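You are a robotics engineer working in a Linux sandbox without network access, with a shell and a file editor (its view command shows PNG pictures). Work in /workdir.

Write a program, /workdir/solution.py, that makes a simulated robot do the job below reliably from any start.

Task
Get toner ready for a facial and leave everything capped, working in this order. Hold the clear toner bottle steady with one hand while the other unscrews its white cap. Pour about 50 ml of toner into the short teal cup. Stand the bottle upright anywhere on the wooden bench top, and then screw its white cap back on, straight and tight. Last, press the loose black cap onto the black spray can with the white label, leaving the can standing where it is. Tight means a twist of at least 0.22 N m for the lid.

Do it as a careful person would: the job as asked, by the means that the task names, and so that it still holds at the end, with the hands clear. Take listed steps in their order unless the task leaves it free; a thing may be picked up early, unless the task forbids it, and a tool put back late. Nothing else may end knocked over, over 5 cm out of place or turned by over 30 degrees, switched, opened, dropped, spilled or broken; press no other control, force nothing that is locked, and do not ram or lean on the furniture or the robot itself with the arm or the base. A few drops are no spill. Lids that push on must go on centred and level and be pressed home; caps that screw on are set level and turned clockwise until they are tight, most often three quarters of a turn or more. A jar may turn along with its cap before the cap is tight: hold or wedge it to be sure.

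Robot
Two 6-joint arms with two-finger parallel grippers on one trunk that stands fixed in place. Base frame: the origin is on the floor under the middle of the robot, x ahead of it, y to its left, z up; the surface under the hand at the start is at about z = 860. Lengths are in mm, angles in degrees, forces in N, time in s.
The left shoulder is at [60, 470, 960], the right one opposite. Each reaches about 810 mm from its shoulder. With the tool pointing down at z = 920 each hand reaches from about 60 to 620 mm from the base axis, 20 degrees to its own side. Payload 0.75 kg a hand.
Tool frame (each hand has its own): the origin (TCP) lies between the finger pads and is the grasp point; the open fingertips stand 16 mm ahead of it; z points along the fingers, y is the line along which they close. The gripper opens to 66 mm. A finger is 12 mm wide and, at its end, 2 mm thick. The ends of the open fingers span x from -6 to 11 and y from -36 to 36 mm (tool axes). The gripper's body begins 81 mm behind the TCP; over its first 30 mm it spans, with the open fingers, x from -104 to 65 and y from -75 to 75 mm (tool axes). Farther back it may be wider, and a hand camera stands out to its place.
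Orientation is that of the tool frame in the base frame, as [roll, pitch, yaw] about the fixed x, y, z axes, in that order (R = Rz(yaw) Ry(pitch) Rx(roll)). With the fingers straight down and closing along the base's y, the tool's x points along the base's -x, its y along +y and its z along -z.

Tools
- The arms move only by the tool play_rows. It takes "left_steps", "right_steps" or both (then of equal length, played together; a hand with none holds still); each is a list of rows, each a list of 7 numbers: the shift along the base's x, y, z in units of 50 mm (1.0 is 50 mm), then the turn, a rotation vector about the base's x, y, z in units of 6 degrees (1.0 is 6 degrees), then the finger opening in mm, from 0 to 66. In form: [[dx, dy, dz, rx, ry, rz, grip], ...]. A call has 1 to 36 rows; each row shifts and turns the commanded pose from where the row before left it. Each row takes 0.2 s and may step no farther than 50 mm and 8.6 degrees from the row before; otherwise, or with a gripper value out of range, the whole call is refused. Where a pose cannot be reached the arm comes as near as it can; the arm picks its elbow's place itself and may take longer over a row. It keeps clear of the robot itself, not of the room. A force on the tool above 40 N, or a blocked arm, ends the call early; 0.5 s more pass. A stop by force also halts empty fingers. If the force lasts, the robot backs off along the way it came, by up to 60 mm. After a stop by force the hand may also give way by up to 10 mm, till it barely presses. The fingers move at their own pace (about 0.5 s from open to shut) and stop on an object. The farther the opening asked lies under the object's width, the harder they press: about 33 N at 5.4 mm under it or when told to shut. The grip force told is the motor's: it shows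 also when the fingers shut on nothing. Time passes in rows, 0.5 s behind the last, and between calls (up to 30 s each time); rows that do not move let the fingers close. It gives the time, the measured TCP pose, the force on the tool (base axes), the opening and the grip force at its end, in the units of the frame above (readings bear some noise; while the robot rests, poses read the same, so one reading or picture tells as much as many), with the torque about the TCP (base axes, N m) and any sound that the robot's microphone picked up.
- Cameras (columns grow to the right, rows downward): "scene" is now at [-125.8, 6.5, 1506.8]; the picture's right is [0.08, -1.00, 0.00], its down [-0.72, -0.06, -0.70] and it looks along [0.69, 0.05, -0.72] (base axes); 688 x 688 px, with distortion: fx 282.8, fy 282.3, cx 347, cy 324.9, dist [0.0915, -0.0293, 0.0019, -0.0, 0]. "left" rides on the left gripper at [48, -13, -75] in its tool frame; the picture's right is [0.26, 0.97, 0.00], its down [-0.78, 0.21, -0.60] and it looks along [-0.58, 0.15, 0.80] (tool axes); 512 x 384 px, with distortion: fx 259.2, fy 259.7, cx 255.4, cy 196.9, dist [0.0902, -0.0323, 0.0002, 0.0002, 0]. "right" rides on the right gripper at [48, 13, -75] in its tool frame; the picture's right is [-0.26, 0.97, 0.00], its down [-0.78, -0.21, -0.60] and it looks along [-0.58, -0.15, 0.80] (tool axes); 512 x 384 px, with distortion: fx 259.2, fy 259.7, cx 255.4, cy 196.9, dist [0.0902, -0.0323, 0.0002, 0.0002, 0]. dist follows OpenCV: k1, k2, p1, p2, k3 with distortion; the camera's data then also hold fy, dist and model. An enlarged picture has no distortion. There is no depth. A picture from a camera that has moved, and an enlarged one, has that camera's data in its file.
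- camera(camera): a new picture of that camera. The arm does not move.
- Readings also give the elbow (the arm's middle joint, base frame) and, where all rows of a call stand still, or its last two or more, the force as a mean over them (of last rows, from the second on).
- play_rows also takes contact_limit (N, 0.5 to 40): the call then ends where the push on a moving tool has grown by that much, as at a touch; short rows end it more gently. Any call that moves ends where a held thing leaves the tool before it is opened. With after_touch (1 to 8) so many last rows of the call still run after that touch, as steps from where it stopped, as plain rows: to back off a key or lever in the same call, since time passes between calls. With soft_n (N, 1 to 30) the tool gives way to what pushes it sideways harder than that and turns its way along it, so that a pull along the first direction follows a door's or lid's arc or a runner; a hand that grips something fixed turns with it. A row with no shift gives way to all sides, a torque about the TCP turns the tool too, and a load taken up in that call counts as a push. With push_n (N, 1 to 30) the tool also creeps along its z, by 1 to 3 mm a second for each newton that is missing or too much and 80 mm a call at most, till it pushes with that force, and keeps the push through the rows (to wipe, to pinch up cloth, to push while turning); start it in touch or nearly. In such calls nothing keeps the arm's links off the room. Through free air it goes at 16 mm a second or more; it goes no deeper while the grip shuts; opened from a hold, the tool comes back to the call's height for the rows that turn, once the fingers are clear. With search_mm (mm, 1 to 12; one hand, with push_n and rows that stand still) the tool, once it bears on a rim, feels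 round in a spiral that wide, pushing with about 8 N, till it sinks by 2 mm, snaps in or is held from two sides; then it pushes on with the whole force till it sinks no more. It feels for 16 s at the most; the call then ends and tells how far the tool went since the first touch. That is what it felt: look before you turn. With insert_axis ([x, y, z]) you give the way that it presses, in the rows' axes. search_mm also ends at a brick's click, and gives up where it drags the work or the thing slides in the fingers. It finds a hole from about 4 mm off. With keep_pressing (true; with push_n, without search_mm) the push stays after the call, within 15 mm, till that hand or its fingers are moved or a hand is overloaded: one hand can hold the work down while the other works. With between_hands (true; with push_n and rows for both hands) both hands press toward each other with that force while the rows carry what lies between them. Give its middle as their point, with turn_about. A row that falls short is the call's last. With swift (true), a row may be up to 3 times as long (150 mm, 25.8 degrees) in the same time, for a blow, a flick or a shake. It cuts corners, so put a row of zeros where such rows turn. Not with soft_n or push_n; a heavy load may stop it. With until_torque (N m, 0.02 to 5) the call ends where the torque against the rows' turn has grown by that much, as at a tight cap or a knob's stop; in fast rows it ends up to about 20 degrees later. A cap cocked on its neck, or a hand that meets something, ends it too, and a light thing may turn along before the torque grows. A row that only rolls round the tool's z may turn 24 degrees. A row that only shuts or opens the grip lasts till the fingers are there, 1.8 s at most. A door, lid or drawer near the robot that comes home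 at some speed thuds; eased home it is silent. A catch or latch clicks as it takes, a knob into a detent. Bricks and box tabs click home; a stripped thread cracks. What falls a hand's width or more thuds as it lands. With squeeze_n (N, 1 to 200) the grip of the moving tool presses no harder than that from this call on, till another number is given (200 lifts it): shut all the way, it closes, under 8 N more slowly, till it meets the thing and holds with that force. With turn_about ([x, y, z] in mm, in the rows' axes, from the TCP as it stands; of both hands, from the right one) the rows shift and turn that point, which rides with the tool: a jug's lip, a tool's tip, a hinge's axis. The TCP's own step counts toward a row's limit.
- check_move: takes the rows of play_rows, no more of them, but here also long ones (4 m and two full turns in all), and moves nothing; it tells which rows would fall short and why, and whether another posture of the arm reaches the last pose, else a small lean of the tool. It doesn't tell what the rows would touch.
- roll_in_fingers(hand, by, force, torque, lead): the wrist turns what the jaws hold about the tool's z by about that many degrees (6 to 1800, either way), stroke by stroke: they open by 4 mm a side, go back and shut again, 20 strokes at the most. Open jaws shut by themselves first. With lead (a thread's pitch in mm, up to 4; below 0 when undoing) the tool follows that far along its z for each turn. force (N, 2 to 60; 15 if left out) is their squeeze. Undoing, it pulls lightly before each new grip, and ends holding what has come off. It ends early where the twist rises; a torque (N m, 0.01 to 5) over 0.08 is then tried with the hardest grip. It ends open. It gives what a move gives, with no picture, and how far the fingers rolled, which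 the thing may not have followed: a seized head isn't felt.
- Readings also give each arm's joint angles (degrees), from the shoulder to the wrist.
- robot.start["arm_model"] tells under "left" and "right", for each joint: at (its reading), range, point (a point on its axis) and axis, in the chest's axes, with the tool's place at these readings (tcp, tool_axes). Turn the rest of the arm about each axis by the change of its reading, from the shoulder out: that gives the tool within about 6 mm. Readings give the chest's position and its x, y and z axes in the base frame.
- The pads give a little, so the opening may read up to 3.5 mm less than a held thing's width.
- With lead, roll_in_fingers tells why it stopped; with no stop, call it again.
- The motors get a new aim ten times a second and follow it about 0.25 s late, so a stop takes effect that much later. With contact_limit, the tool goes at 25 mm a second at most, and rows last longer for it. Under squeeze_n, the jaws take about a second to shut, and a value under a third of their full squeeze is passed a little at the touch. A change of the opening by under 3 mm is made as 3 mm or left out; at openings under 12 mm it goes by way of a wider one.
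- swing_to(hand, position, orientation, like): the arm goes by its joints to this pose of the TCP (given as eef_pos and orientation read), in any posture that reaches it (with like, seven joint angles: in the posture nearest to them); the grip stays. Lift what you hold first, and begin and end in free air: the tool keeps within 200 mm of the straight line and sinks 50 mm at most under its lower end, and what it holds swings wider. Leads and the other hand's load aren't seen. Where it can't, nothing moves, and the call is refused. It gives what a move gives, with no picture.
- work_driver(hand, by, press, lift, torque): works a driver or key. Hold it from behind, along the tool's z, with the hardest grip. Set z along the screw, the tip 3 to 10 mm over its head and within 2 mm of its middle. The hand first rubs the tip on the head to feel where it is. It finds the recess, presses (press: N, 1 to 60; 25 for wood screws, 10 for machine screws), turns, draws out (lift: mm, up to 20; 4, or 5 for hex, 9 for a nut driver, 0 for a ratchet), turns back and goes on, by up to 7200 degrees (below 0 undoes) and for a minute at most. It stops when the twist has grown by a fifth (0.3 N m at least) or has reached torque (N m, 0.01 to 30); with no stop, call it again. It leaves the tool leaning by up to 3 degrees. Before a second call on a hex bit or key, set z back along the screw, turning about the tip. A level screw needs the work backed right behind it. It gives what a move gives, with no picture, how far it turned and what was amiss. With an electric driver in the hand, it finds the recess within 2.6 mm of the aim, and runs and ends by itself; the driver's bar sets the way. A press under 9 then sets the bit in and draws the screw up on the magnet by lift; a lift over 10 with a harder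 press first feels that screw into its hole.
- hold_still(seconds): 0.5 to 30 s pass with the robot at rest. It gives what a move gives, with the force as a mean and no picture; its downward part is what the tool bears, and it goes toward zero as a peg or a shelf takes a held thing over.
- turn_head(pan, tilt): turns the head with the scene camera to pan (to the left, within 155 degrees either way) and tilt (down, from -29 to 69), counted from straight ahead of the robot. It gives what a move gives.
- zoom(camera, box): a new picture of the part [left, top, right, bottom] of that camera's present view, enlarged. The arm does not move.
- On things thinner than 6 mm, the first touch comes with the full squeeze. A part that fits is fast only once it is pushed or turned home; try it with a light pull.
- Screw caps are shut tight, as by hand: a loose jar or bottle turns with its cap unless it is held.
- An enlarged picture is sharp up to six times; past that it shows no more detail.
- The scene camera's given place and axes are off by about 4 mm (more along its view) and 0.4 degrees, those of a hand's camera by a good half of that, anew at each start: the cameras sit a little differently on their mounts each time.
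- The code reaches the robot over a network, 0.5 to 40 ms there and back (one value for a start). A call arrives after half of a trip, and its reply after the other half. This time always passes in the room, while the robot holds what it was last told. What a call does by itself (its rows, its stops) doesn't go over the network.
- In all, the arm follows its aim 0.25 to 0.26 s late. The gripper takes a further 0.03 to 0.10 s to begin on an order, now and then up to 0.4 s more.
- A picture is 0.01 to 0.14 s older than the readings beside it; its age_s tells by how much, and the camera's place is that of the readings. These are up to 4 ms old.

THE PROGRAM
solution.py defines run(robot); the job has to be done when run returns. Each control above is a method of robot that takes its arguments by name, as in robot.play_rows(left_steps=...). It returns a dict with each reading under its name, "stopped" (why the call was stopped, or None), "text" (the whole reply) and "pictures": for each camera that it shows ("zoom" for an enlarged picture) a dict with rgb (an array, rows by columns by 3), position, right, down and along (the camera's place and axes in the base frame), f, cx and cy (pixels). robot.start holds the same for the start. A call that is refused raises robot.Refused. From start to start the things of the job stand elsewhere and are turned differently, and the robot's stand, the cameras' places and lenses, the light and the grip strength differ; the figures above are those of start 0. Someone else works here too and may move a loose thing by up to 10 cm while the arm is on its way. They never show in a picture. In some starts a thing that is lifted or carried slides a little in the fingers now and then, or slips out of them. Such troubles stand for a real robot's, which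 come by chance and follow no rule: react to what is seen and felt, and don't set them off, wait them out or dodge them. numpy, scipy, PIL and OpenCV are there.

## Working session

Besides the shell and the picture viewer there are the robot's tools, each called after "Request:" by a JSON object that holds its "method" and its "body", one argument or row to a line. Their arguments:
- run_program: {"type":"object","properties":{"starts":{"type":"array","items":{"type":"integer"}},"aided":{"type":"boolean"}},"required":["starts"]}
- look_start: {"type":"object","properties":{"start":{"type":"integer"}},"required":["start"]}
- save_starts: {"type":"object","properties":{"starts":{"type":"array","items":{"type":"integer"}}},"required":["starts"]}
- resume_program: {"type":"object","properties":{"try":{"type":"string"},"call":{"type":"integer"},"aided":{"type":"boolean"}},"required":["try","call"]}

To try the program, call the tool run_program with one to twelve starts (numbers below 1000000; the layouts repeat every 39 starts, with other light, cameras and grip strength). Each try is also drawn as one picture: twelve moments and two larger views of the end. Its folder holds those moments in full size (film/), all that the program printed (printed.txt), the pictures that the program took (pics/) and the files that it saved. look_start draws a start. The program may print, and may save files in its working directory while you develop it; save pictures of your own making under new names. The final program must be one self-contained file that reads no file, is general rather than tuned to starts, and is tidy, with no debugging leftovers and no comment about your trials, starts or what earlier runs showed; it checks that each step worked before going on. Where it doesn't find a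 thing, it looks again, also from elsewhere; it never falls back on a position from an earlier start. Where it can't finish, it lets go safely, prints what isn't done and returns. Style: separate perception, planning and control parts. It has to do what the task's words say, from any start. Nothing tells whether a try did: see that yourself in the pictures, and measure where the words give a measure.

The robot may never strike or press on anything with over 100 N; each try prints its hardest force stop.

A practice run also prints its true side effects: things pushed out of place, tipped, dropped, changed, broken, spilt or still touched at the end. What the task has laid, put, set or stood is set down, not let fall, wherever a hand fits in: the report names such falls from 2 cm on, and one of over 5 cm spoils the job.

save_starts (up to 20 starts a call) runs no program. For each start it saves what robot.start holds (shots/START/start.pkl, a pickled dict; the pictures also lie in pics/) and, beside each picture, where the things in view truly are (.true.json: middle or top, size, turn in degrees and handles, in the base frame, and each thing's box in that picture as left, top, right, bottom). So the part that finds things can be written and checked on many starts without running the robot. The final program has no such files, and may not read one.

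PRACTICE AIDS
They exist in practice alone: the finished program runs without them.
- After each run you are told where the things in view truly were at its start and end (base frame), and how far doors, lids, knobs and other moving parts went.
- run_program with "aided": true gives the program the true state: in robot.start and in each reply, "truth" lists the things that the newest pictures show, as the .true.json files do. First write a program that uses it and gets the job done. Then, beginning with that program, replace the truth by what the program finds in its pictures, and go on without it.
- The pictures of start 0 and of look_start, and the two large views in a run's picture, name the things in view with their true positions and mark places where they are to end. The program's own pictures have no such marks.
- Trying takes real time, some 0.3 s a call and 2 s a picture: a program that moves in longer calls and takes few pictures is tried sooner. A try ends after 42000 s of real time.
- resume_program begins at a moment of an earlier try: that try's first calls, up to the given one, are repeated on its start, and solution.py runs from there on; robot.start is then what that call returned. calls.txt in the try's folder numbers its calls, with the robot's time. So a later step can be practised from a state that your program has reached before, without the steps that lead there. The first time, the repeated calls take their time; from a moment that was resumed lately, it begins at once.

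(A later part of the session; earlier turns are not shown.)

```bash
cd /workdir/dev; cat src/b_bench.py; cat src/c_shapes.py
```

```text
# ======================================================================================
# Perception: the bench top as a map, and calibration of arms and cameras against it
# ======================================================================================

def blur(image, sigma):
    return cv2.GaussianBlur(image, (0, 0), sigma)


def square(n):
    return np.ones((n, n), np.uint8)


def log_colour(rgb, sigma=1.0):
    """Red over green, green over blue, and brightness, all as logarithms."""
    log = np.log(blur(rgb.astype(np.float32), sigma) + 6)
    return np.stack([log[..., 0] - log[..., 1], log[..., 1] - log[..., 2], log.mean(-1)], -1)


def wood_colour(colour, valid=True):
    """The log colour of the bench in this picture, or None if it shows no bench."""
    likely = valid & (np.abs(colour[..., 0] - 0.27) < 0.19) & (np.abs(colour[..., 1] - 0.4) < 0.3) & (colour[..., 2] > 3.9)
    return np.median(colour[likely], 0) if likely.sum() > 500 else None


def wood_mask(rgb, valid=True):
    colour = log_colour(rgb)
    wood = wood_colour(colour, valid)
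    if wood is None:
        return np.zeros(rgb.shape[:2], bool)
    mask = valid & np.all(np.abs(colour - wood) < [0.075, 0.13, 0.75], axis=-1)
    return cv2.morphologyEx(mask.astype(np.uint8), cv2.MORPH_CLOSE, square(3)) > 0


def wood_grain(rgb, valid):
    """The grain of a flattened picture, freed of light and shade, and where there is any."""
    mask = cv2.erode(wood_mask(rgb, valid).astype(np.uint8), square(7)).astype(np.float32)
    grey = np.log(rgb.astype(np.float32).mean(-1) + 6) * mask

    def smooth(image, sigma):
        return blur(image, sigma) / (blur(mask, sigma) + 1e-4)

    detail = (smooth(grey, 1.1) - smooth(grey, 5)) * mask
    return np.clip(detail / np.sqrt(smooth(detail ** 2, 12) + 2e-5), -2.5, 2.5), mask > 0


class GrainMap:
    """The bench's grain at 1 mm a cell, as the scene camera sees it from its given pose."""

    def __init__(self, views):
        x, y = np.meshgrid(np.arange(230, 720.0), np.arange(-480, 720.0), indexing="ij")
        self.points = np.stack([x, y, np.full_like(x, BENCH_Z)], -1)
        self.eye = views[0].given.p
        layers = [wood_grain(*view.at(view.given).sample(self.points, blur(view.rgb, 0.6))) for view in views]
        count = np.sum([mask for _, mask in layers], 0)
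        self.mask = count > 0
        self.grain = (np.sum([grain for grain, _ in layers], 0) / np.maximum(count, 1)).astype(np.float32)
        self.slopes = np.dstack([self.grain, *np.gradient(self.grain)])

    def _flatten(self, view):
        rgb, valid = view.sample(self.points)
        rays = self.points - view.pose.p
        distance = np.linalg.norm(rays, axis=-1)
        sharp = distance ** 2 < -3.5 * rays[..., 2] * view.focal[0]
        return wood_grain(rgb, valid & sharp & (rays @ view.pose.axis > 0.5 * distance))

    def _match_patches(self, view, search, twists, half=36):
        """Pairs of bench points: where the view puts a patch of grain, and where the map has it."""
        grain, mask = self._flatten(view)
        padded = np.pad(self.grain, search + half)
        cover = cv2.blur(mask.astype(np.float32), (2 * half, 2 * half), borderType=cv2.BORDER_CONSTANT)
        cells = np.argwhere(cover[::24, ::24] > 0.55) * 24
        pairs = []
        for i, j in cells[::max(1, len(cells) // 45)]:
            window = padded[i:i + 2 * (search + half), j:j + 2 * (search + half)]
            peaks = []
            for twist in twists:
                warp = cv2.getRotationMatrix2D((float(j), float(i)), twist, 1)
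                warp[:, 2] += (half - j, half - i)
                patch = cv2.warpAffine(grain, warp, (2 * half, 2 * half))
                _, best, _, (column, row) = cv2.minMaxLoc(cv2.matchTemplate(window, patch, cv2.TM_CCORR))
                peaks.append((best / (patch ** 2).sum(), row - search, column - search))
            pairs.append([self.points[i, j], self.points[i, j] + [*max(peaks)[1:], 0]])
        return np.array(pairs).reshape(-1, 2, 3)

    def _align_patches(self, view, search, twists, tolerance):
        pairs = self._match_patches(view, search, twists)
        if len(pairs) < 5:
            return None
        seen, mapped = pairs[:, 0], pairs[:, 1]
        affine, good = cv2.estimateAffine2D(seen[:, :2].copy(), mapped[:, :2].copy(), ransacReprojThreshold=tolerance)
        if affine is None:
            return None

        def misfit(x):
            hits = meet_level(view.pose.p + x[:3], (seen - view.pose.p) @ turn(x[3:]).T, BENCH_Z)
            return (hits - mapped)[:, :2] * [1, 0.4]

        good, x = good[:, 0] > 0, np.zeros(6)
        for _ in range(2):
            if good.sum() < 5:
                return None
            x = least_squares(lambda x: np.r_[misfit(x)[good].ravel(), x / [15, 15, 15, 4, 4, 4]], x, loss="soft_l1").x
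            good = np.linalg.norm(misfit(x), axis=1) < 0.6 * tolerance
        return view.at(Pose(view.pose.p + x[:3], turn(x[3:]) @ view.pose.R))

    def _align_pixels(self, view):
        """Gauss-Newton on the grain itself. Gives the view, its correlation and the bench points used."""
        grain, mask = self._flatten(view)
        mask = cv2.erode((mask & self.mask).astype(np.uint8), square(3))[::2, ::2] > 0
        count = mask.sum() // 100 * 100
        if count < 1500:
            return view, 0.0, None
        values = grain[::2, ::2][mask][:count]
        rays = self.points[::2, ::2][mask][:count] - view.pose.p
        origin, rotation = view.pose.p, np.eye(3)
        for _ in range(15):
            hits = meet_level(origin, rays @ rotation.T, BENCH_Z)
            cells = (hits - self.points[0, 0]).astype(np.float32).reshape(-1, 100, 3)
            found = cv2.remap(self.slopes, cells[..., 1], cells[..., 0], cv2.INTER_LINEAR).reshape(-1, 3)
            arms = hits - origin
            slope = np.c_[found[:, 1:], -(found[:, 1:] * arms[:, :2]).sum(1) / arms[:, 2]]
            jacobian = np.c_[slope, np.radians(np.cross(arms, slope))]
            misfit = values - found[:, 0]
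            weighted = jacobian / (1 + (misfit[:, None] / 0.8) ** 2)
            step = 1.5 * np.linalg.solve(weighted.T @ jacobian + np.eye(6), weighted.T @ misfit)
            origin, rotation = origin + step[:3], turn(step[3:]) @ rotation
            if np.abs(step).max() < 0.01:
                break
        return view.at(Pose(origin, rotation @ view.pose.R)), np.corrcoef(values, found[:, 0])[0, 1], hits

    def tie(self, view):
        """Rays to the same bench points from a hand camera (its own axes) and from the scene camera."""
        for search, twists, tolerance in ((70, np.arange(-10, 10.1, 2.5), 6), (14, [0], 3)):
            view = self._align_patches(view, search, twists, tolerance)
            if view is None:
                return None
        for _ in range(2):
            view, correlation, hits = self._align_pixels(view)
        if correlation < 0.55:
            return None
        hits = hits[np.linspace(0, len(hits) - 1, 41).astype(int)]
        return (hits - view.pose.p) @ view.pose.R, hits - self.eye


class Calibration:
    """Finds the errors of both arms and all cameras from hand pictures tied to the grain map."""

    Tie = namedtuple("Tie", "hand joints given hand_rays scene_rays")
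    SCENE_SPREAD = np.r_[[4.0] * 3, [0.4] * 3]

    def __init__(self, arms):
        self.arms = arms
        self.scene_error = np.zeros(6)
        self.grain_map = None
        self.ties = []

    def scene_view(self, picture):
        view = View(picture)
        return view.at(Pose(view.given.p + self.scene_error[:3], turn(self.scene_error[3:]) @ view.given.R))

    def hand_view(self, hand, joints, picture):
        view = View(picture)
        return view.at(self.arms[hand].camera_pose(joints, view.given))

    def add(self, hand, joints, picture):
        """Uses a hand picture if its bench can be matched; tells whether it could."""
        view = self.hand_view(hand, joints, picture)
        rays = self.grain_map.tie(view)
        if rays is not None:
            self.ties.append(self.Tie(hand, joints, view.given, *rays))
            self._fit()
        return rays is not None

    def count(self, hand):
        return sum(tie.hand == hand for tie in self.ties)

    def misfit(self, tie, scene_error, arm_error):
        camera = self.arms[tie.hand].camera_pose(tie.joints, tie.given, arm_error)
        by_hand = meet_level(camera.p, tie.hand_rays @ camera.R.T, BENCH_Z)
        by_scene = meet_level(self.grain_map.eye + scene_error[:3], tie.scene_rays @ turn(scene_error[3:]).T, BENCH_Z)
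        return (by_hand - by_scene)[:, :2].ravel()

    def _fit(self):
        spread = np.r_[self.SCENE_SPREAD, Arm.ERROR_SPREAD, Arm.ERROR_SPREAD]
        parts = {"left": slice(6, 24), "right": slice(24, 42)}

        def residuals(x):
            return np.concatenate([self.misfit(tie, x[:6], x[parts[tie.hand]]) / 1.5 for tie in self.ties] + [x / spread])

        x = np.r_[self.scene_error, self.arms["left"].error, self.arms["right"].error]
        x = least_squares(residuals, x, x_scale=spread, max_nfev=6).x
        self.scene_error = x[:6]
        for hand in HANDS:
            self.arms[hand].error = x[parts[hand]]


# ======================================================================================
# Perception: the things of the job as turned shapes, fitted to their outlines in pictures
# ======================================================================================

# How the inner side of an edge differs from the outer one, as weights on log red, green and blue.
PALE, DARK, TEAL, COOL = (-0.3, 0, 1.3), (-0.6, -0.4, 0), (-1.0, 0.5, 0.5), (-1.5, 0, 1.5)

Side = namedtuple("Side", "low high look")
Ring = namedtuple("Ring", "radius height facing look")


class Shape:
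    """A turned shape: its profile (height, radius) and the edges that it shows.

    A Side is the silhouette between two heights. A Ring is a circular edge whose outer side lies
    `facing` (1: beyond a top face, -1: below a bottom face, 0: outward from a flat ring).
    """

    def __init__(self, name, profile, edges):
        self.name = name
        self.heights, self.radii = np.array(profile, float).T
        self.height, self.radius = self.heights[-1], self.radii.max()
        self.edges = edges

    def radius_at(self, z):
        return np.interp(z, self.heights, self.radii, left=-1e3, right=-1e3)

    def contains(self, points, skin=0.7):
        z = points[..., 2]
        return (np.hypot(points[..., 0], points[..., 1]) < self.radius_at(z) - skin) & (z < self.height - skin) & (z > skin)

    def outline(self, eye):
        """Edge points seen from `eye` (all in the shape's frame), their tangents, outward ways and looks."""
        bearing, distance = np.arctan2(eye[1], eye[0]), np.hypot(eye[0], eye[1]) + 1e-6
        rows = []
        for edge in self.edges:
            if isinstance(edge, Side):
                z = np.tile(np.arange(edge.low, edge.high + 0.1, 1.5), 2)
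                r = self.radius_at(z)
                slope = self.radius_at(z + 0.5) - self.radius_at(z - 0.5)
                cosine = (r + slope * (eye[2] - z)) / distance
                angle = bearing + np.arccos(np.clip(cosine, -1, 1)) * np.repeat([1, -1], len(z) // 2)
                radial = np.c_[np.cos(angle), np.sin(angle), 0 * z]
                tangent, outward, keep = radial * slope[:, None] + UP, radial - slope[:, None] * UP, np.abs(cosine) < 0.95
            else:
                angle = np.linspace(0, 2 * np.pi, int(max(16, 3.5 * edge.radius)), endpoint=False)
                r, z = np.full_like(angle, edge.radius), np.full_like(angle, edge.height)
                radial = np.c_[np.cos(angle), np.sin(angle), 0 * z]
                wall_seen = distance * np.cos(angle - bearing) > edge.radius
                face_seen = (eye[2] - edge.height) * edge.facing > 0
                keep = (wall_seen != face_seen) | (edge.facing == 0)
                tangent, outward = np.cross(UP, radial), radial + edge.facing * UP
            points = radial * r[:, None] + z[:, None] * UP
            rows.append(np.c_[points, tangent, outward, np.tile(edge.look, (len(z), 1))][keep])
        rows = np.concatenate(rows)
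        rows = rows[~self.contains(sight_lines(rows[:, :3], eye)).any(1)]
        return rows[:, :3], rows[:, 3:6], rows[:, 6:9], rows[:, 9:]


def sight_lines(points, eye):
    """Points along the way from each point toward the eye."""
    way = eye - points
    length = np.linalg.norm(way, axis=-1, keepdims=True)
    return points[:, None] + (way / length * np.minimum(length - 25, 260))[:, None] * np.linspace(0.1, 1, 50)[:, None] ** 2


BOTTLE_BODY = [(0, 22.0), (3, 25.0), (88, 25.0), (95, 23.6), (104, 19.5), (113, 14.5), (118, 12.7)]
LID_SEAT = 123.0
LID = Shape("white cap", [(0, 14.9), (18, 14.9)],
            [Side(2, 16, PALE), Ring(14.9, 18, 1, PALE), Ring(14.9, 0, -1, PALE)])
BOTTLE = Shape("toner bottle", BOTTLE_BODY + [(122.9, 12.7), (LID_SEAT, 14.9), (141, 14.9)],
               [Side(6, 78, COOL), Side(125, 139, PALE), Ring(14.9, 141, 1, PALE), Ring(22.7, 0.5, -1, COOL)])
COLLAR = Shape("bottle's collar", [(0, 14.9), (2, 14.9)], [Ring(14.9, 2, 1, PALE), Ring(14.9, 0, -1, PALE)])
COLLAR_SEAT = 119.3
CAN = Shape("spray can", [(0, 19.5), (2, 21.9), (83, 21.9), (90, 19.8), (98, 15.5), (104, 11.2), (108, 10.5),
                          (108.1, 5.6), (122, 5.6)],
            [Side(82, 102, DARK), Side(20, 78, COOL), Side(3, 12, DARK), Side(110, 120.5, PALE),
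             Ring(5.6, 122, 1, PALE), Ring(20.0, 0.3, -1, DARK)])
CAP = Shape("black cap", [(0, 21.9), (49, 21.9)], [Side(2, 47, DARK), Ring(21.9, 49, 1, DARK), Ring(21.9, 0, -1, DARK)])
CUP = Shape("teal cup", [(0, 29.4), (69.3, 35.8)], [Side(3, 67, TEAL), Ring(35.8, 69.3, 1, TEAL), Ring(29.4, 0, -1, TEAL)])

Fit = namedtuple("Fit", "pose support count")


class EdgeFinder:
    """Looks for a shape's edges in one view. `hidden` tells which points in space are inside other things."""

    def __init__(self, view, hidden=None):
        self.view, self.hidden = view, hidden
        self.log = np.log(blur(view.rgb.astype(np.float32), 1.0) + 12)

    def search(self, shape, pose, reach):
        """Edge points (shape's frame), picture normals, pixels found, weights, and pixels per mm."""
        view = self.view
        points, tangents, outward, looks = shape.outline(pose.inverse().apply(view.pose.p))
        world = pose.apply(points)
        pixels = view.project(world)
        scale = view.focal[0] / np.linalg.norm(world - view.pose.p, axis=1)
        keep = view.inside(pixels, 6)
        if self.hidden is not None:
            keep &= ~self.hidden(sight_lines(world, view.pose.p)).any(1)
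        if not keep.any():
            return None
        points, tangents, outward, looks, world, pixels, scale = (
            a[keep] for a in (points, tangents, outward, looks, world, pixels, scale))
        along = unit(view.project(world + 0.1 * tangents @ pose.R.T) - pixels)
        normals = along[:, ::-1] * [1, -1]
        normals *= np.sign(((view.project(world + 0.1 * outward @ pose.R.T) - pixels) * normals).sum(1))[:, None]
        count = int(np.ceil(max(reach * np.median(scale), 2.5) * 2))
        offsets = np.arange(-count - 3, count + 4) / 2
        strip = 0
        for aside in (-1.5, 0, 1.5):
            grid = (pixels[:, None] + aside * along[:, None] + offsets[:, None] * normals[:, None]).astype(np.float32)
            strip = strip + cv2.remap(self.log, grid[..., 0], grid[..., 1], cv2.INTER_LINEAR, borderMode=cv2.BORDER_REPLICATE)
        signal = np.einsum("nkc,nc->nk", strip / 3, looks)
        contrast = signal[:, :-6] - signal[:, 6:]
        offsets = offsets[3:-3]
        best = np.argmax(contrast * (1 - 0.4 * (offsets / offsets[-1]) ** 2), axis=1)
        peak = contrast[np.arange(len(best)), best]
        near = (np.abs(offsets - offsets[best, None]) <= 2) * np.maximum(contrast - 0.6 * peak[:, None], 0) + 1e-9
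        found = pixels + normals * ((near * offsets).sum(1) / near.sum(1))[:, None]
        return points, normals, found, np.clip((peak - 0.05) / 0.12, 0, 1), scale


STANDING = (30, 30, 1e-3, 1e-3, 1e-3)
LOOSE = (15, 15, 15, 8, 8)


def fit_shape(shape, guess, finders, spread=STANDING, reaches=(6, 3, 1.5, 1), carriers=None):
    """The pose near `guess` at which the shape's edges fit the pictures.

    `spread` is how far shift and tilt may be from the guess. With `carriers` (a tool pose for each
    picture) the shape rides in the hand, and the poses are in the tool's frame.
    """
    spread, pivot = np.array(spread, float), np.array([0, 0, shape.height / 2])
    carriers = carriers or [Pose(np.zeros(3), np.eye(3))] * len(finders)

    def placed(x):
        return guess @ Pose(np.zeros(3), np.eye(3)).turned(turn([x[3], x[4], 0]), pivot).shifted(x[:3])

    def misfit(x):
        return np.concatenate([((finder.view.project((carrier @ placed(x)).apply(points)) - found) * normals).sum(1) / scale
                               for finder, carrier, (points, normals, found, _, scale) in edges])

    x = np.zeros(5)
    for reach in reaches:
        edges = [(finder, carrier, finder.search(shape, carrier @ placed(x), reach)) for finder, carrier in zip(finders, carriers)]
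        edges = [edge for edge in edges if edge[2] is not None]
        if not edges:
            return Fit(guess, 0.0, 0)
        strength = np.concatenate([edge[2][3] for edge in edges])
        noise = np.concatenate([0.6 + 1.5 / edge[2][4] for edge in edges])
        for width in (reach, reach / 2, reach / 3):
            weight = np.sqrt(strength / (1 + (misfit(x) / (width * noise)) ** 2) ** 2) / noise
            x = least_squares(lambda x: np.r_[misfit(x) * weight, x / spread], x, x_scale=spread, max_nfev=3).x
    return Fit(placed(x), np.mean(strength * (np.abs(misfit(x)) < 0.7 * noise)), len(strength))
```

```bash
cd /workdir/dev; cat src/f_rig.py; cat src/z_dbg.py; cat mk.sh
```

```text
# ======================================================================================
# Control: motions and pictures in true coordinates
# ======================================================================================

OPEN, SHUT = 66.0, 0.0
ROW_UNITS = np.repeat([50.0, 6.0], 3)


class Rig:
    """The robot with its calibration applied."""

    def __init__(self, robot):
        self.robot = robot
        self.reading = robot.start
        self.arms = {hand: Arm(robot.start, hand) for hand in HANDS}
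        self.calibration = Calibration(self.arms)
        self.opening = dict.fromkeys(HANDS, OPEN)
        self.command = {hand: self.read_pose(hand) for hand in HANDS}
        self.lenses = dict(robot.start["pictures"])

    # ---- readings

    def joints(self, hand):
        return np.array(self.reading[hand + "_joint angles"])[Arm.JOINTS]

    def fine_joints(self, hand):
        return self.arms[hand].unread(self.read_pose(hand), self.joints(hand))

    def read_pose(self, hand):
        axes = Rotation.from_euler("xyz", self.reading[hand + "_orientation"], degrees=True).as_matrix()
        return Pose(np.array(self.reading[hand + "_eef_pos"]), axes)

    def pose(self, hand):
        return self.arms[hand].correction(self.joints(hand)) @ self.read_pose(hand)

    def width(self, hand):
        return self.reading[hand + "_grip_width"]

    def force(self, hand):
        return np.array(self.reading.get(hand + "_mean force", self.reading[hand + "_contact_force"]))

    # ---- motions

    def call(self, control, **arguments):
        self.reading = getattr(self.robot, control)(**arguments)
        return self.reading

    def play(self, hand, poses, **options):
        """Commands poses (as the robot reads them), a row each; gives why it stopped early, or None."""
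        for first in range(0, len(poses), 36):
            way = [self.command[hand], *poses[first:first + 36]]
            rows = [[*(a.step_to(b) / ROW_UNITS).tolist(), self.opening[hand]] for a, b in zip(way, way[1:])]
            stopped = self.call("play_rows", **{hand + "_steps": rows}, **options)["stopped"]
            self.command[hand] = self.read_pose(hand) if stopped else way[-1]
            if stopped:
                return stopped
        return None

    def play_joints(self, hand, path, nudge=False, **options):
        """Plays a path of joint readings, each command leading its joint by the drag that it will meet."""
        arm, start = self.arms[hand], self.fine_joints(hand)
        lead, poses = arm.unread(self.command[hand], start) - start, [self.command[hand]]
        for before, q in zip([start, *path], path):
            low, high = arm.drag(q)
            if nudge:
                lead = np.clip(lead + 0.7 * (q - before), low - 0.6, high + 0.6)
            else:
                lead = np.clip(lead + 6 * (q - before), low, high)
            poses += poses[-1].line_to(arm.read_pose(q + lead), 45, 8)
        return self.play(hand, poses[1:], **options)

    def roll(self, hand, angle, rise=0.0, rate=12.0, **options):
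        """Turns the wrist alone, anticlockwise as seen from behind the hand, drawing back by `rise`."""
        count = int(np.ceil(abs(angle) / rate))
        parts = np.arange(1, count + 1) / count
        return self.play(hand, [self.command[hand] @ Pose(-rise * k * UP, about_z(-angle * k)) for k in parts], **options)

    def follow(self, hand, poses, **options):
        path = self.arms[hand].trace(poses, self.joints(hand))
        if path is None:
            raise Trouble(f"the {hand} arm cannot follow its path")
        return self.play_joints(hand, path, **options)

    def move(self, hand, goal, mm=15.0, degrees=5.0, within=None, **options):
        """Straight move at up to `mm` and `degrees` a row; with `within` the rest error is then worked off."""
        stopped = self.follow(hand, self.pose(hand).line_to(goal, mm, degrees), **options)
        if within and not stopped:
            self.settle(hand, goal, within)
        return stopped

    def settle(self, hand, goal, within):
        """Nudges the hand till it is `within` mm of the goal sideways, and about twice that in height."""
        for _ in range(10):
            step = self.pose(hand).step_to(goal)
            if np.linalg.norm(step * [1, 1, 0.4, 0.5, 0.5, 0.5]) < within:
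                return True
            path = self.arms[hand].trace([goal], self.joints(hand), jump=8)
            if path is None or self.play_joints(hand, path, nudge=True):
                break
        return False

    def swing(self, hand, q):
        pose = self.arms[hand].read_pose(q)
        self.call("swing_to", hand=hand, position=pose.p.tolist(), like=np.insert(q, 2, 0.0).tolist(),
                  orientation=Rotation.from_matrix(pose.R).as_euler("xyz", degrees=True).tolist())
        self.command[hand] = pose

    def grip(self, hand, opening, **options):
        self.opening[hand] = float(opening)
        self.play(hand, [self.command[hand]] * 3, **options)

    # ---- pictures

    def _view(self, camera, picture):
        if camera == "scene":
            return self.calibration.scene_view(picture)
        return self.calibration.hand_view(camera, self.joints(camera), picture)

    def picture(self, camera):
        self.lenses[camera] = self.robot.camera(camera=camera)["pictures"][camera]
        return self._view(camera, self.lenses[camera])

    def lens(self, camera):
        """What the camera would see now, without taking a picture."""
        view = self._view(camera, self.lenses[camera])
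        if camera == "scene":
            return view
        start = self.robot.start
        axes = Rotation.from_euler("xyz", start[camera + "_orientation"], degrees=True).as_matrix()
        mount = Pose(np.array(start[camera + "_eef_pos"]), axes).inverse() @ View(start["pictures"][camera]).given
        return view.at(self.arms[camera].camera_pose(self.joints(camera), self.read_pose(camera) @ mount))

    def zoom(self, camera, point, radius):
        """An enlarged picture of a ball in space."""
        lens = self.lens(camera)
        ring = point + radius * np.r_[lens.pose.R.T[:2], -lens.pose.R.T[:2]]
        pixels = lens.project(ring)
        half = lens.size / 2 * np.clip(np.max(np.ptp(pixels, axis=0) / lens.size), 1 / 6, 1)
        middle = np.clip((pixels.min(0) + pixels.max(0)) / 2, half, lens.size - half)
        box = [float(v) for v in np.clip(np.r_[middle - half, middle + half], 0, np.r_[lens.size, lens.size])]
        return self._view(camera, self.robot.zoom(camera=camera, box=box)["pictures"]["zoom"])


import pickle, os, time
np.set_printoptions(suppress=True,linewidth=200,precision=2)
LOG=[]; TAG=['']; OUT=open('dbg.txt','w')
def say(*a): print(*a,file=OUT,flush=True)
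class Spy:
    def __init__(s,robot):
        s._r=robot; s.start=robot.start; s.Refused=robot.Refused; s.n=0; s.rig=None; s.truth={}
    def __getattr__(s,name):
        f=getattr(s._r,name)
        def g(**kw):
            s.n+=1; r=f(**kw)
            for t in r.get('truth') or []: s.truth[t['name']]=t
            if name in('camera','zoom'):
                pic=list(r['pictures'].values())[0]; v=s.rig._view(kw['camera'],pic)
                LOG.append(dict(tag=f'{s.n}:{TAG[0]}',cam=kw['camera']+('_zoom' if name=='zoom' else ''),pic=pic,pose=tuple(v.pose),truth=r.get('truth'),
                    tool={h:tuple(s.rig.pose(h)) for h in HANDS},read={k:v for k,v in s.rig.reading.items() if k not in('pictures','truth','arm_model')}))
            else:
                extra=[l for l in r['text'].split('\n') if not l.startswith(('left_','right_','chest','head','t:')) and 'joints allow' not in l]
                if extra or r['stopped']: say('   !',s.n,name,r['stopped'],extra)
            return r
        return g
def show(rig,h,tag=''):
    r=rig.reading; P=rig.pose(h); say(f"[{rig.robot.n} t{r['t']}]",tag,h,P.p,'z',P.axis,'F',rig.force(h),'T',r[h+'_torque'],'g',r[h+'_grip_width'],r[h+'_finger_force'],'q',rig.joints(h).round(0))
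def truth(rig,names=('toner bottle','lid')):
    rig.picture('scene')
    for n in names:
        t=rig.robot.truth.get(n); say('      truth',{k:v for k,v in t.items() if k not in('size','box')})
    return rig.robot.truth
def savelog(): pickle.dump(LOG,open('log.pkl','wb'))
def dump(rig,name,**kw):
    pickle.dump(dict(start=rig.robot.start,err={h:rig.arms[h].error for h in HANDS},scene=rig.calibration.scene_error,opening=rig.opening,command={h:tuple(rig.command[h]) for h in HANDS},**kw),open(f'/workdir/dev/st_{name}.pkl','wb'))
def restore(robot,name):
    d=pickle.load(open(f'/workdir/dev/st_{name}.pkl','rb')); now=robot.start; spy=Spy(robot); spy.start=d['start']; rig=Rig(spy); spy.rig=rig
    for h in HANDS: rig.arms[h].error=d['err'][h]
    rig.calibration.scene_error=d['scene']; rig.opening=d["opening"]; rig.command={h:Pose(*d["command"][h]) for h in HANDS}; rig.call('hold_still',seconds=.5)
    return rig,d
def look(rig,tag,p,r=110):
    TAG[0]=tag; return rig.zoom('scene',np.array(p,float),r)
def calib(rig):
    for h in HANDS:
        a=rig.arms[h]; rig.swing(h,a.solve(Pose(np.array([230,a.side*560.,1150]),tool_axes(0,90)),np.array([0,0,80,0,100,0])))
    TAG[0]='map'
    views=[rig.zoom('scene',on_bench((x,y)),150) for x in (340,560) for y in (-260,0,260,480)]
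    rig.calibration.grain_map=GrainMap(views); TAG[0]='cal'
    for h in HANDS:
        a=rig.arms[h]; s=a.side
        for x,y,z,daz,pitch,roll in[(330,330,1090,0,90,-60),(300,60,1090,0,90,0),(420,160,1090,0,80,90),(330,40,1090,0,80,-90),(400,60,1130,20,25,100),(330,180,1130,-25,20,-120),(440,300,1110,-20,45,120)]:
            p=np.array([x,y*s,z]); R=tool_axes(heading(p-a.shoulder)+daz*s,pitch,roll*s)
            q=a.solve(Pose(p,R),np.array([45,0,100,0,60 if pitch>40 else -30,roll]))
            rig.swing(h,q); rig.play(h,[rig.command[h]]); ok=rig.calibration.add(h,rig.joints(h),rig.picture(h).picture); say(h,q.round(0),ok)
        rig.swing(h,a.solve(Pose(np.array([230,a.side*560.,1150]),tool_axes(0,90)),np.array([0,0,80,0,100,0])))
    C=rig.calibration; say([round(C.misfit(t,C.scene_error,rig.arms[t.hand].error).std(),2).item() for t in C.ties]); say(C.scene_error,rig.arms['left'].error,rig.arms['right'].error)
cd /workdir/dev; cat src/[a-y]_*.py src/z_dbg.py $1 > ../solution.py; python3 -c "import ast;ast.parse(open('../solution.py').read())"
```

```bash
cd /workdir/dev; for f in e10.py e11.py e14.py e16.py pourlib.py aimlib.py finglib.py t19.py lg.py dv.py truth.py; do echo "#### $f"; cat $f; done; ls /workdir /workdir/runs 2>/dev/null | head -50
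```

```text
#### e10.py
def run(robot):
    spy=Spy(robot); rig=Rig(spy); spy.rig=rig; L=rig.arms['left']; A=rig.arms['right']
    try:
        calib(rig); T=truth(rig); dump(rig,'cal0',T=T); say('calibrated at',spy.n)
        c=np.array(T['toner bottle']['centre']); v=look(rig,'bottle',c,80)
        f=fit_shape(BOTTLE,standing(c),[EdgeFinder(v)],reaches=(12,6,3,1.5,1)); say('bottle',f.pose.p,f.support); B=f.pose
        c=np.array(T['mixing cup']['centre']); v2=look(rig,'cup',c,60)
        f=fit_shape(CUP,standing(c),[EdgeFinder(v2)],reaches=(12,6,3,1.5,1)); say('cup',f.pose.p,f.support); C=f.pose
        az=heading(B.p-L.shoulder); R=tool_axes(az,10); G=Pose(B.p+[0,0,66],R); out=about_z(az)[:,0]
        pre=G.shifted(-75*out+[0,0,10]); q=L.solve(pre.shifted([0,0,130]),np.array([45,0,100,0,-30,0])); say(q)
        rig.swing('left',q); rig.move('left',pre); show(rig,'left','pre'); say(pre.step_to(rig.pose('left')))
        rig.move('left',G,mm=8);  say(G.step_to(rig.pose('left'))); rig.settle('left',G,.8); show(rig,'left','at')
        rig.grip('left',SHUT); show(rig,'left','shut'); truth(rig)
        held=rig.pose('left').inverse()@B
        rig.move('left',rig.pose('left').shifted([0,0,30]),mm=8); show(rig,'left','lift')
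        W=Pose(on_bench((330,-70)),about_z(heading(on_bench((330,-70))-L.shoulder)-az))
        rig.move('left',W.shifted([0,0,30])@held.inverse()); show(rig,'left','over')
        rig.move('left',W.shifted([0,0,-2])@held.inverse(),mm=4); show(rig,'left','down'); truth(rig)
        B=rig.pose('left')@held; v=look(rig,'b',B.p+[0,0,75],80)
        f=fit_shape(LID,B@Pose(np.array([0,0,LID_SEAT]),np.eye(3)),[EdgeFinder(v)],spread=(10,10,1,1,1)); say('lid',f.pose.p,f.pose.axis,f.support)
        top=f.pose.apply([0,0,18]); az=heading(top-A.shoulder); R=tool_axes(az,90,-90); G=Pose(top-[0,0,1],R)
        q=A.solve(G.shifted([0,0,90]),np.array([45,0,100,0,60,0])); say(q); rig.swing('right',q)
        rig.move('right',G.shifted([0,0,40])); show(rig,'right','above'); TAG[0]='above'; rz=rig.zoom('right',top,30)
        f=fit_shape(LID,f.pose,[EdgeFinder(x) for x in (rz,v)],spread=(10,10,1,1,1)); say('lid',f.pose.p,f.pose.axis,f.support)
        top=f.pose.apply([0,0,18]); G=Pose(top-[0,0,1],R)
        rig.grip('right',44); rig.move('right',G,mm=6); say(G.step_to(rig.pose('right'))); rig.settle('right',G,.8); show(rig,'right','at')
        dump(rig,'oncap0',T=T,held=tuple(held),C=tuple(C),W=tuple(W)); say('oncap at',rig.robot.n)
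        for k in range(3):
            if k: rig.grip('right',40); rig.roll('right',-160,rate=22); show(rig,'right','back')
            rig.grip('right',SHUT); show(rig,'right','shut')
            for j in range(4):
                rig.roll('right',40,rise=.45); show(rig,'right','  turn')
            show(rig,'left')
            TAG[0]=f'k{k}'; rig.picture('right'); rig.zoom('left',top-[0,0,15],35); look(rig,f'k{k}',top,50); truth(rig)
        P=rig.pose('right'); say(rig.move('right',P.shifted([0,0,25]),mm=3)); show(rig,'right','lifted'); show(rig,'left'); TAG[0]='lifted';rig.picture('right'); rig.zoom('left',top-[0,0,5],45); look(rig,f'lifted',top,50); truth(rig)
        dump(rig,'off0',T=T,held=tuple(held),C=tuple(C),W=tuple(W)); say('off at',rig.robot.n)
    finally: savelog()
#### e11.py
def boxpts(b,s=12):
    g=np.meshgrid(*[np.linspace(b[2*i],b[2*i+1],2+int((b[2*i+1]-b[2*i])/s)) for i in range(3)]); return np.stack(g,-1).reshape(-1,3)
HULL=np.concatenate([boxpts(b) for b in [(-28,28,-76,76,-98,-72),(-38,32,-27,27,-140,-75),(-112,-35,-25,25,-140,-95),(30,65,-25,25,-92,-70),(-35,35,-35,35,-220,-140),(-30,30,-55,55,-72,-45),(-15,15,-40,40,-45,-10),(-6,11,-30,30,-10,16)]])
aa=np.radians(np.arange(0,360,15)); BP=np.concatenate([np.c_[BOTTLE.radius_at(z)*np.cos(aa),BOTTLE.radius_at(z)*np.sin(aa),0*aa+z] for z in np.arange(0,138,5.)])
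def pour_pose(C,az,held,th,side=1):
    u=about_z(az)[:,0]; tip=side*np.cross(u,UP); R0=about_z(az-heading(held.inverse().axis))
    R=turn(side*th*u)@R0; lip=R0.T@(11*tip)+[0,0,138]
    for hgt in np.arange(88,260,1.):
        B=Pose(C.p-8*tip+[0,0,hgt]-R@lip,R); P=B@held.inverse(); pts=np.r_[B.apply(BP),P.apply(HULL)]
        floor=np.where(np.linalg.norm((pts-C.p)[:,:2],axis=1)<43,70,0)+860
        if (pts[:,2]-floor).min()>10: return P,hgt
def run(robot):
    rig,d=restore(robot,'oncap0'); T=d['T']; L=rig.arms['left']; A=rig.arms['right']; held=Pose(*d['held']); C=Pose(*d['C']); W=Pose(*d['W'])
    try:
        top=rig.pose('right').p
        rig.roll('right',-170,rate=22)
        for k in range(3):
            if k: rig.grip('right',40); rig.roll('right',-150,rate=22)
            rig.grip('right',SHUT); show(rig,'right','shut'); rig.roll('right',150,rise=1.0); show(rig,'right','  turn'); truth(rig)
        P=rig.pose('right'); say(rig.move('right',P.shifted([0,0,25]),mm=3)); show(rig,'right','lifted'); show(rig,'left'); TAG[0]='lifted';rig.picture('right'); rig.zoom('left',top-[0,0,5],45); look(rig,f'lifted',top,50); truth(rig)
        rig.move('right',P.shifted([0,0,60])); rig.move('right',P.shifted([-20,-200,80]),mm=25); TAG[0]='away'; rig.picture('right'); rig.zoom('left',top-[0,0,15],35); look(rig,'open',top-[0,0,20],45); look(rig,'open',top-[0,0,60],80)
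        dump(rig,'off0',T=T,held=tuple(held),C=tuple(C),W=tuple(W)); say('off at',rig.robot.n)
        az=heading(C.p-L.shoulder)-5
        rig.move('left',rig.pose('left').shifted([0,0,110]),mm=12); P,hgt=pour_pose(C,az,held,0); say(hgt); rig.move('left',P.shifted([0,0,10]),mm=20)
        rig.follow('left',[pour_pose(C,az,held,th)[0] for th in range(4,57,4)]); show(rig,'left','56')
        dump(rig,'tilt0',T=T,held=tuple(held),C=tuple(C),W=tuple(W)); say('tilt at',rig.robot.n)
        for th in range(58,92,3):
            P,hgt=pour_pose(C,az,held,th); rig.move('left',P,degrees=1); rig.call('hold_still',seconds=2); show(rig,'left',f'{th} h{hgt} {angle_between((rig.pose("left")@held).axis,UP):.1f}')
            look(rig,f'{th}',C.p+[0,30,70],85); rig.picture('left'); truth(rig,('toner bottle','mixing cup'))
    finally: savelog()
#### e14.py
I3=np.eye(3)
def fingers(rig,h):
    P=rig.pose(h).inverse(); w=rig.width(h)/2
    def f(pts):
        p=P.apply(pts); back=np.clip(16-p[...,2],0,90); y=np.abs(p[...,1])
        return (p[...,2]<17)&(p[...,2]>-100)&(np.abs(p[...,0]-2)<9+.38*back)&(y>w-1)&(y<w+4+.42*back)
    return f
def run(robot):
    rig,d=restore(robot,'off0'); T=d['T']; A=rig.arms['right']; held=Pose(*d['held'])
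    def inhand(tag,guess):
        TAG[0]=tag; P=rig.pose('right'); c=(P@guess).apply([0,0,9]); z=rig.zoom('right',c,28); s=look(rig,tag,c,40); out=[]
        for vs in([z],[s],[z,s]):
            f=fit_shape(LID,guess,[EdgeFinder(v,fingers(rig,'right')) for v in vs],spread=(4,4,4,4,4),carriers=[P]*len(vs),reaches=(4,2,1.5,1)); say('  inhand',f.pose.p,f.pose.axis,round(f.support,2),f.count)
        return f.pose
    try:
        g=inhand('held',Pose(np.array([0,0,20.]),about_y(180)))
        P=rig.pose('right'); goal=P.shifted([0,0,860-(P@g).p[2]])
        rig.move('right',goal.shifted([0,0,15])); rig.move('right',goal.shifted([0,0,-1]),mm=3); show(rig,'right','down'); truth(rig,('lid',))
        c=(rig.pose('right')@g).p; rig.grip('right',50); rig.move('right',rig.pose('right').shifted([0,0,45])); truth(rig,('lid',))
        TAG[0]='lying'; z=rig.zoom('right',c+[0,0,9],28); f=fit_shape(LID,standing(c),[EdgeFinder(z)]); say('lid',f.pose.p,f.support)
        G=Pose(f.pose.p+[0,0,19.5],tool_axes(heading(c-A.shoulder),90,-80)); rig.move('right',G.shifted([0,0,45])); rig.move('right',G,mm=6,within=1); rig.grip('right',SHUT); show(rig,'right','shut'); g=rig.pose('right').inverse()@f.pose
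        rig.move('right',G.shifted([0,0,170]),mm=20); g=inhand('again',g)
        B=rig.pose('left')@held; K=B@Pose(np.array([0,0,COLLAR_SEAT]),I3); s=look(rig,'collar',K.p,40); f=fit_shape(COLLAR,K,[EdgeFinder(s)],spread=(6,6,.7,.7,.7)); say('collar',f.pose.p,f.pose.axis,f.support); K=f.pose
        def over(K,h):
            R0=tool_axes(heading(K.p-A.shoulder),90,-80)@g.R; R=turn_between(R0[:,2],K.axis)@R0
            return Pose(K.apply([0,0,h-COLLAR_SEAT]),R)@g.inverse()
        rig.move('right',over(K,175),mm=20); rig.move('right',over(K,150),mm=8,within=1)
        TAG[0]='over'; z=rig.zoom('right',K.p+[0,0,20],38); s2=look(rig,'over',K.p+[0,0,20],40); rig.zoom('left',K.p+[0,0,15],35); lidw=rig.pose('right')@g; fg=fingers(rig,'right')
        hid=lambda p:fg(p)|LID.contains(lidw.inverse().apply(p),-1)
        for vs in([z],[s2],[z,s]):
            f=fit_shape(COLLAR,K,[EdgeFinder(v,None if v is s else hid) for v in vs],spread=(6,6,3,.7,.7),reaches=(4,2,1.5,1)); say('collar',f.pose.p,f.pose.axis,round(f.support,2),f.count)
        K=f.pose; g=inhand('over',g); truth(rig)
        rig.move('right',over(K,143),mm=3,within=.6); say(over(K,143).step_to(rig.pose('right'))); truth(rig)
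        dump(rig,'over0',T=T,held=tuple(held),g=tuple(g),K=tuple(K)); say('over at',rig.robot.n)
        for h in(139,135,131,128,125):
            rig.move('right',over(K,h),mm=2); show(rig,'right',f'h{h}'); say(over(K,h).step_to(rig.pose('right'))); truth(rig,('lid',))
        for k in range(16):
            rig.roll('right',-10,rise=-.1,rate=5); show(rig,'right',f'cw{k}')
        truth(rig); rig.grip('right',40); rig.roll('right',160,rate=22); rig.grip('right',SHUT); truth(rig)
        dump(rig,'half0',T=T,held=tuple(held),g=tuple(g),K=tuple(K)); say('half at',rig.robot.n)
        for k in range(32):
            rig.roll('right',-5,rise=-.05,rate=2.5); r=rig.reading; say(k,r['right_torque'],rig.joints('right')[5],A.unread(rig.command['right'],rig.joints('right'))[5].round(2),rig.fine_joints('right')[5].round(2),r['left_torque'])
            if abs(r['right_torque'][2])>.15: truth(rig)
            if abs(r['right_torque'][2])>.5: break
    finally: savelog()
#### e16.py
I3=np.eye(3)
def fingers(rig,h):
    P=rig.pose(h).inverse(); w=rig.width(h)/2
    def f(pts):
        p=P.apply(pts); back=np.clip(16-p[...,2],0,90); y=np.abs(p[...,1])
        return (p[...,2]<17)&(p[...,2]>-100)&(np.abs(p[...,0]-2)<9+.38*back)&(y>w-1)&(y<w+4+.42*back)
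    return f
def run(robot):
    rig,d=restore(robot,'cal0'); T=d['T']; A=rig.arms['right']; N=('deodorant can','deodorant can cap'); h='right'
    try:
        c=np.array(T[N[1]]['centre']); v=look(rig,'cap',c,50); f=fit_shape(CAP,standing(c),[EdgeFinder(v)],reaches=(12,6,3,1.5,1)); say('cap',f.pose.p,f.support); P=f.pose
        c=np.array(T[N[0]]['centre']); v2=look(rig,'can',c,70); f=fit_shape(CAN,standing(c),[EdgeFinder(v2)],reaches=(12,6,3,1.5,1)); say('can',f.pose.p,f.support); K=f.pose
        az=heading(P.p-A.shoulder); R=tool_axes(az,48); G=Pose(P.p+[0,0,34],R)
        pre=G.shifted([0,0,70]); q=A.solve(pre.shifted([0,0,100]),np.array([45,0,100,0,30,0])); say(q)
        rig.play_joints(h,list(np.linspace(rig.joints(h),q,14)[1:])); rig.move(h,pre); TAG[0]='pre'; z=rig.picture(h)
        f=fit_shape(CAP,P,[EdgeFinder(z,fingers(rig,h))]); say('cap by hand',f.pose.p,f.support)
        rig.move(h,G,mm=8,within=1); rig.grip(h,SHUT); show(rig,h,'shut'); truth(rig,N); g=rig.pose(h).inverse()@P; look(rig,'shut',G.p,60); rig.picture(h)
        rig.move(h,G.shifted([0,0,150]),mm=12); show(rig,h,'up')
        def over(z): return Pose(K.p+[0,0,z],about_z(heading(K.p-A.shoulder)-az))@g.inverse()
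        rig.move(h,over(150),mm=20); rig.move(h,over(130),mm=8,within=1); truth(rig,N); s=look(rig,'over',K.p+[0,0,110],80); z=rig.picture(h); Pn=rig.pose(h)
        for vs in([s],[z],[s,z]):
            f=fit_shape(CAP,g,[EdgeFinder(x,fingers(rig,h)) for x in vs],spread=(4,4,4,4,4),carriers=[Pn]*len(vs),reaches=(4,2,1.5,1)); say('inhand',g.step_to(f.pose),f.support,f.count)
            fg=fingers(rig,h); f=fit_shape(CAN,K,[EdgeFinder(x,lambda p:fg(p)|CAP.contains((Pn@g).inverse().apply(p),-1)) for x in vs]); say('can',f.pose.p,f.support,f.count)
        dump(rig,'can0',T=T,g=tuple(g),K=tuple(K),az=az); say('can at',rig.robot.n)
        for z in (105,96,92,89,86,83,80,77,74,71,68):
            rig.move(h,over(z),mm=4); show(rig,h,f'z{z}'); say(over(z).step_to(rig.pose(h))); truth(rig,N); 
            if z in(96,86,74,68): look(rig,f'z{z}',K.p+[0,0,90],60)
            if rig.pose(h).p[2]-over(z).p[2]>11: break
        rig.grip(h,OPEN); rig.move(h,rig.pose(h).shifted([0,0,70])); truth(rig,N); look(rig,'end',K.p+[0,0,90],60); rig.picture(h)
    finally: savelog()
#### pourlib.py
def boxpts(b,s=12):
    g=np.meshgrid(*[np.linspace(b[2*i],b[2*i+1],2+int((b[2*i+1]-b[2*i])/s)) for i in range(3)]); return np.stack(g,-1).reshape(-1,3)
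HULL=np.concatenate([boxpts(b) for b in [(-28,28,-76,76,-98,-72),(-38,32,-27,27,-140,-75),(-112,-35,-25,25,-140,-95),(30,65,-25,25,-92,-70),(-35,35,-35,35,-220,-140),(-30,30,-55,55,-72,-45),(-15,15,-40,40,-45,-10),(-6,11,-30,30,-10,16)]])
aa=np.radians(np.arange(0,360,15)); BP=np.concatenate([np.c_[BOTTLE.radius_at(z)*np.cos(aa),BOTTLE.radius_at(z)*np.sin(aa),0*aa+z] for z in np.arange(0,138,5.)])
def pour_pose(C,az,held,th,side=1):
    u=about_z(az)[:,0]; tip=side*np.cross(u,UP); R0=about_z(az-heading(held.inverse().axis))
    R=turn(side*th*u)@R0; lip=R0.T@(11*tip)+[0,0,138]
    for hgt in np.arange(88,260,1.):
        B=Pose(C.p-8*tip+[0,0,hgt]-R@lip,R); P=B@held.inverse(); pts=np.r_[B.apply(BP),P.apply(HULL)]
        floor=np.where(np.linalg.norm((pts-C.p)[:,:2],axis=1)<43,70,0)+860
        if (pts[:,2]-floor).min()>10: return P,hgt
#### aimlib.py
def aim(rig,h,eye,target,pixel,spin):
    lens=rig.lens(h); mount=rig.pose(h).inverse()@lens.pose; ray=lens.pose.R.T@lens.rays(np.array([pixel],float))[0]
    w=unit(target-eye); R=turn(spin*w)@turn_between(lens.pose.R@ray,w)@lens.pose.R
    return Pose(eye,R)@mount.inverse()
#### finglib.py
I3=np.eye(3)
def fingers(rig,h):
    P=rig.pose(h).inverse(); w=rig.width(h)/2
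    def f(pts):
        p=P.apply(pts); back=np.clip(16-p[...,2],0,90); y=np.abs(p[...,1])
        return (p[...,2]<17)&(p[...,2]>-100)&(np.abs(p[...,0]-2)<9+.38*back)&(y>w-1)&(y<w+4+.42*back)
    return f
#### t19.py
from dv import *
L=load(17); d=pickle.load(open('st_tilt0.pkl','rb')); C=Pose(*d['C']); held=Pose(*d['held'])
def rin(h): return 27+.095*(h-4.5)
def vol(h): d=h-4.5; r=rin(h); return np.pi*d*(27**2+27*r+r*r)/3000
def level(v,P):
    l=np.log(blur(v.rgb.astype(np.float32),1)+8); img=l[...,0]-l[...,1]
    eye=P.inverse().apply(v.pose.p); b=np.arctan2(eye[1],eye[0])+np.pi
    h,a=np.meshgrid(np.arange(0,62,.1),b+np.radians(np.linspace(-50,50,51)),indexing='ij'); pts=np.stack([rin(h)*np.cos(a),rin(h)*np.sin(a),h],-1)
    top=meet_level(eye,pts-eye,70); ok=np.hypot(top[...,0],top[...,1])<32
    s=v.sample(P.apply(pts),img)[0]; g=s[:-14]-s[14:]; ok=ok[:-14]
    m=np.array([np.median(x[o]) if o.sum()>10 else 0 for x,o in zip(g,ok)]); k=m.argmax(); return h[k+7,0],m[k],m
f=fit_shape(CUP,C,[EdgeFinder(V(L[1]))],spread=(10,10,5,1,1)); print(f.pose.p,f.pose.axis,f.support); Cv=f.pose
f=fit_shape(CUP,C,[EdgeFinder(V(L[2]))]); print(f.pose.p,f.support); Cs=f.pose
for e in L[1:]:
    h,c,m=level(V(e),Cs if 'scene' in e['cam'] else Cv); print(e['cam'][:5],e['tag'],'h %.1f c %.2f vol %.1f'%(h,c,vol(h)))
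# bottle model
z=np.arange(1.5,138,.5); r=np.interp(z,[0,3,88,95,104,113,118,138],[21,24.2,24.2,22.8,18.7,13.7,11.5,11]); 
def keep(th):
    t=np.radians(th); x0=np.clip(((138-z)*np.cos(t)-11*np.sin(t))/np.sin(t)/r,-1,1) if th<=90 else None
    if th>90:
        sill=np.max(z*np.cos(t)-r*np.sin(t)-1e3*(z<100)); x0=np.clip((sill-z*np.cos(t))/np.sin(t)/r,-1,1)
    return (r*r*(np.pi/2+np.arcsin(x0)+x0*np.sqrt(1-x0**2))).sum()*.5/1000
print([(t,round(keep(t))) for t in (60,65,70,72,74,76,78,81,84,87,90,93,97,102,108)])
#### lg.py
import sys,pickle,glob
from PIL import Image, ImageDraw
def rdir(run):
    a=str(run).split(':'); return sorted(glob.glob(f'/workdir/runs/{int(a[0]):03d}_'+(f'start{a[1]}' if len(a)>1 else '*')))[0]
def load(run): return pickle.load(open(rdir(run)+'/log.pkl','rb'))
def montage(ims,labels,cols,size=None,out='/workdir/dev/v.png'):
    ims=[Image.fromarray(i).convert('RGB') for i in ims]
    if size: ims=[im.resize((size,int(im.height*size/im.width)),Image.LANCZOS) for im in ims]
    w=max(i.width for i in ims); rows=[ims[k:k+cols] for k in range(0,len(ims),cols)]
    W=Image.new('RGB',(w*min(cols,len(ims)),sum(max(i.height for i in r) for r in rows))); y=0;k=0
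    for r in rows:
        for j,im in enumerate(r):
            ImageDraw.Draw(im).text((3,3),str(labels[k]),fill=(255,0,0)); W.paste(im,(j*w,y)); k+=1
        y+=max(i.height for i in r)
    W.save(out)
if __name__=='__main__':
    L=load(sys.argv[1])
    if len(sys.argv)==2:
        print(' '.join(f"{i}:{e['cam']}:{e['tag']}" for i,e in enumerate(L)))
    else:
        idx=[int(x) for x in sys.argv[4:]]
        montage([L[i]['pic']['rgb'] for i in idx],[f"{i} {L[i]['tag']}" for i in idx],int(sys.argv[2]),int(sys.argv[3]) or None)
#### dv.py
import glob
exec(''.join(open(f).read() for f in sorted(glob.glob('/workdir/dev/src/[a-e]_*.py'))))
from lg import *
np.set_printoptions(suppress=True,linewidth=200,precision=2)
def V(e): return View(e['pic'],Pose(*e['pose']))
def rect(v,base,axis=UP,half=45,lo=-15,hi=165,s=4):
    """picture resampled on the plane through the axis that faces the camera"""
    side=unit(np.cross(base-v.pose.p,axis)); b,a=np.meshgrid(np.arange(hi,lo,-1/s),np.arange(-half,half,1/s),indexing='ij')
    im,ok=v.sample(base+a[...,None]*side+b[...,None]*axis); im[~ok]=0
    n=np.cross(side,axis)
    def to(P):
        d=P-v.pose.p; t=((base-v.pose.p)@n)/(d@n); H=v.pose.p+d*t[...,None]-base
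        return np.stack([(H@side+half)*s,(hi-H@axis)*s],-1)
    return im,to
def rings(im,to,pose,prof,col=(255,0,0),step=6):
    a=np.radians(np.arange(0,360,step))
    for r,z in prof:
        for u,w in to(pose.apply(np.c_[r*np.cos(a),r*np.sin(a),0*a+z])):
            if 0<=u<im.shape[1]-1 and 0<=w<im.shape[0]-1: im[int(round(w)),int(round(u))]=col
def overlay(v,shape,pose,hidden=None,crop=True,size=420,im=None):
    r=EdgeFinder(v,hidden).search(shape,pose,1.5); src=v.rgb
    if r is None: return cv2.resize(src,(size,size))
    uv=v.project(pose.apply(r[0])); c=(uv.min(0)+uv.max(0))/2; h=np.ptp(uv,axis=0).max()*.6; s=size/2/h
    M=np.array([[s,0,size/2-s*c[0]],[0,s,size/2-s*c[1]]]); im=cv2.warpAffine(src,M,(size,size),flags=cv2.INTER_CUBIC)
    for p,f,w in zip(uv,r[2],r[3]):
        if w>.3: cv2.circle(im,tuple(np.round(M@[*f,1]).astype(int).tolist()),1,(0,255,0),-1)
        cv2.circle(im,tuple(np.round(M@[*p,1]).astype(int).tolist()),1,(255,0,0),-1)
    return im
#### truth.py
import json,pickle,glob,os
def truth(s):
    T={}
    for c in ['scene','left','right']:
        for t in json.load(open(f'/workdir/shots/{s}/pics/000_{c}.true.json'))['things']:
            T.setdefault(t['name'],t)
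    return T
def start(s): return pickle.load(open(f'/workdir/shots/{s}/start.pkl','rb'))
/workdir:
dev
pics
runs
shots
solution.py
start0

/workdir/runs:
003_start0
004_start0
005_start0
005_start3
005_start9
006_start0
007_start0
008_start0
008_start3
009_start0
009_start3
010_start0
011_start0
012_start0
013_start0
014_start0
015_start0
016_start0
017_start0
018_start0
019_start0
020_start0
021_start0
```

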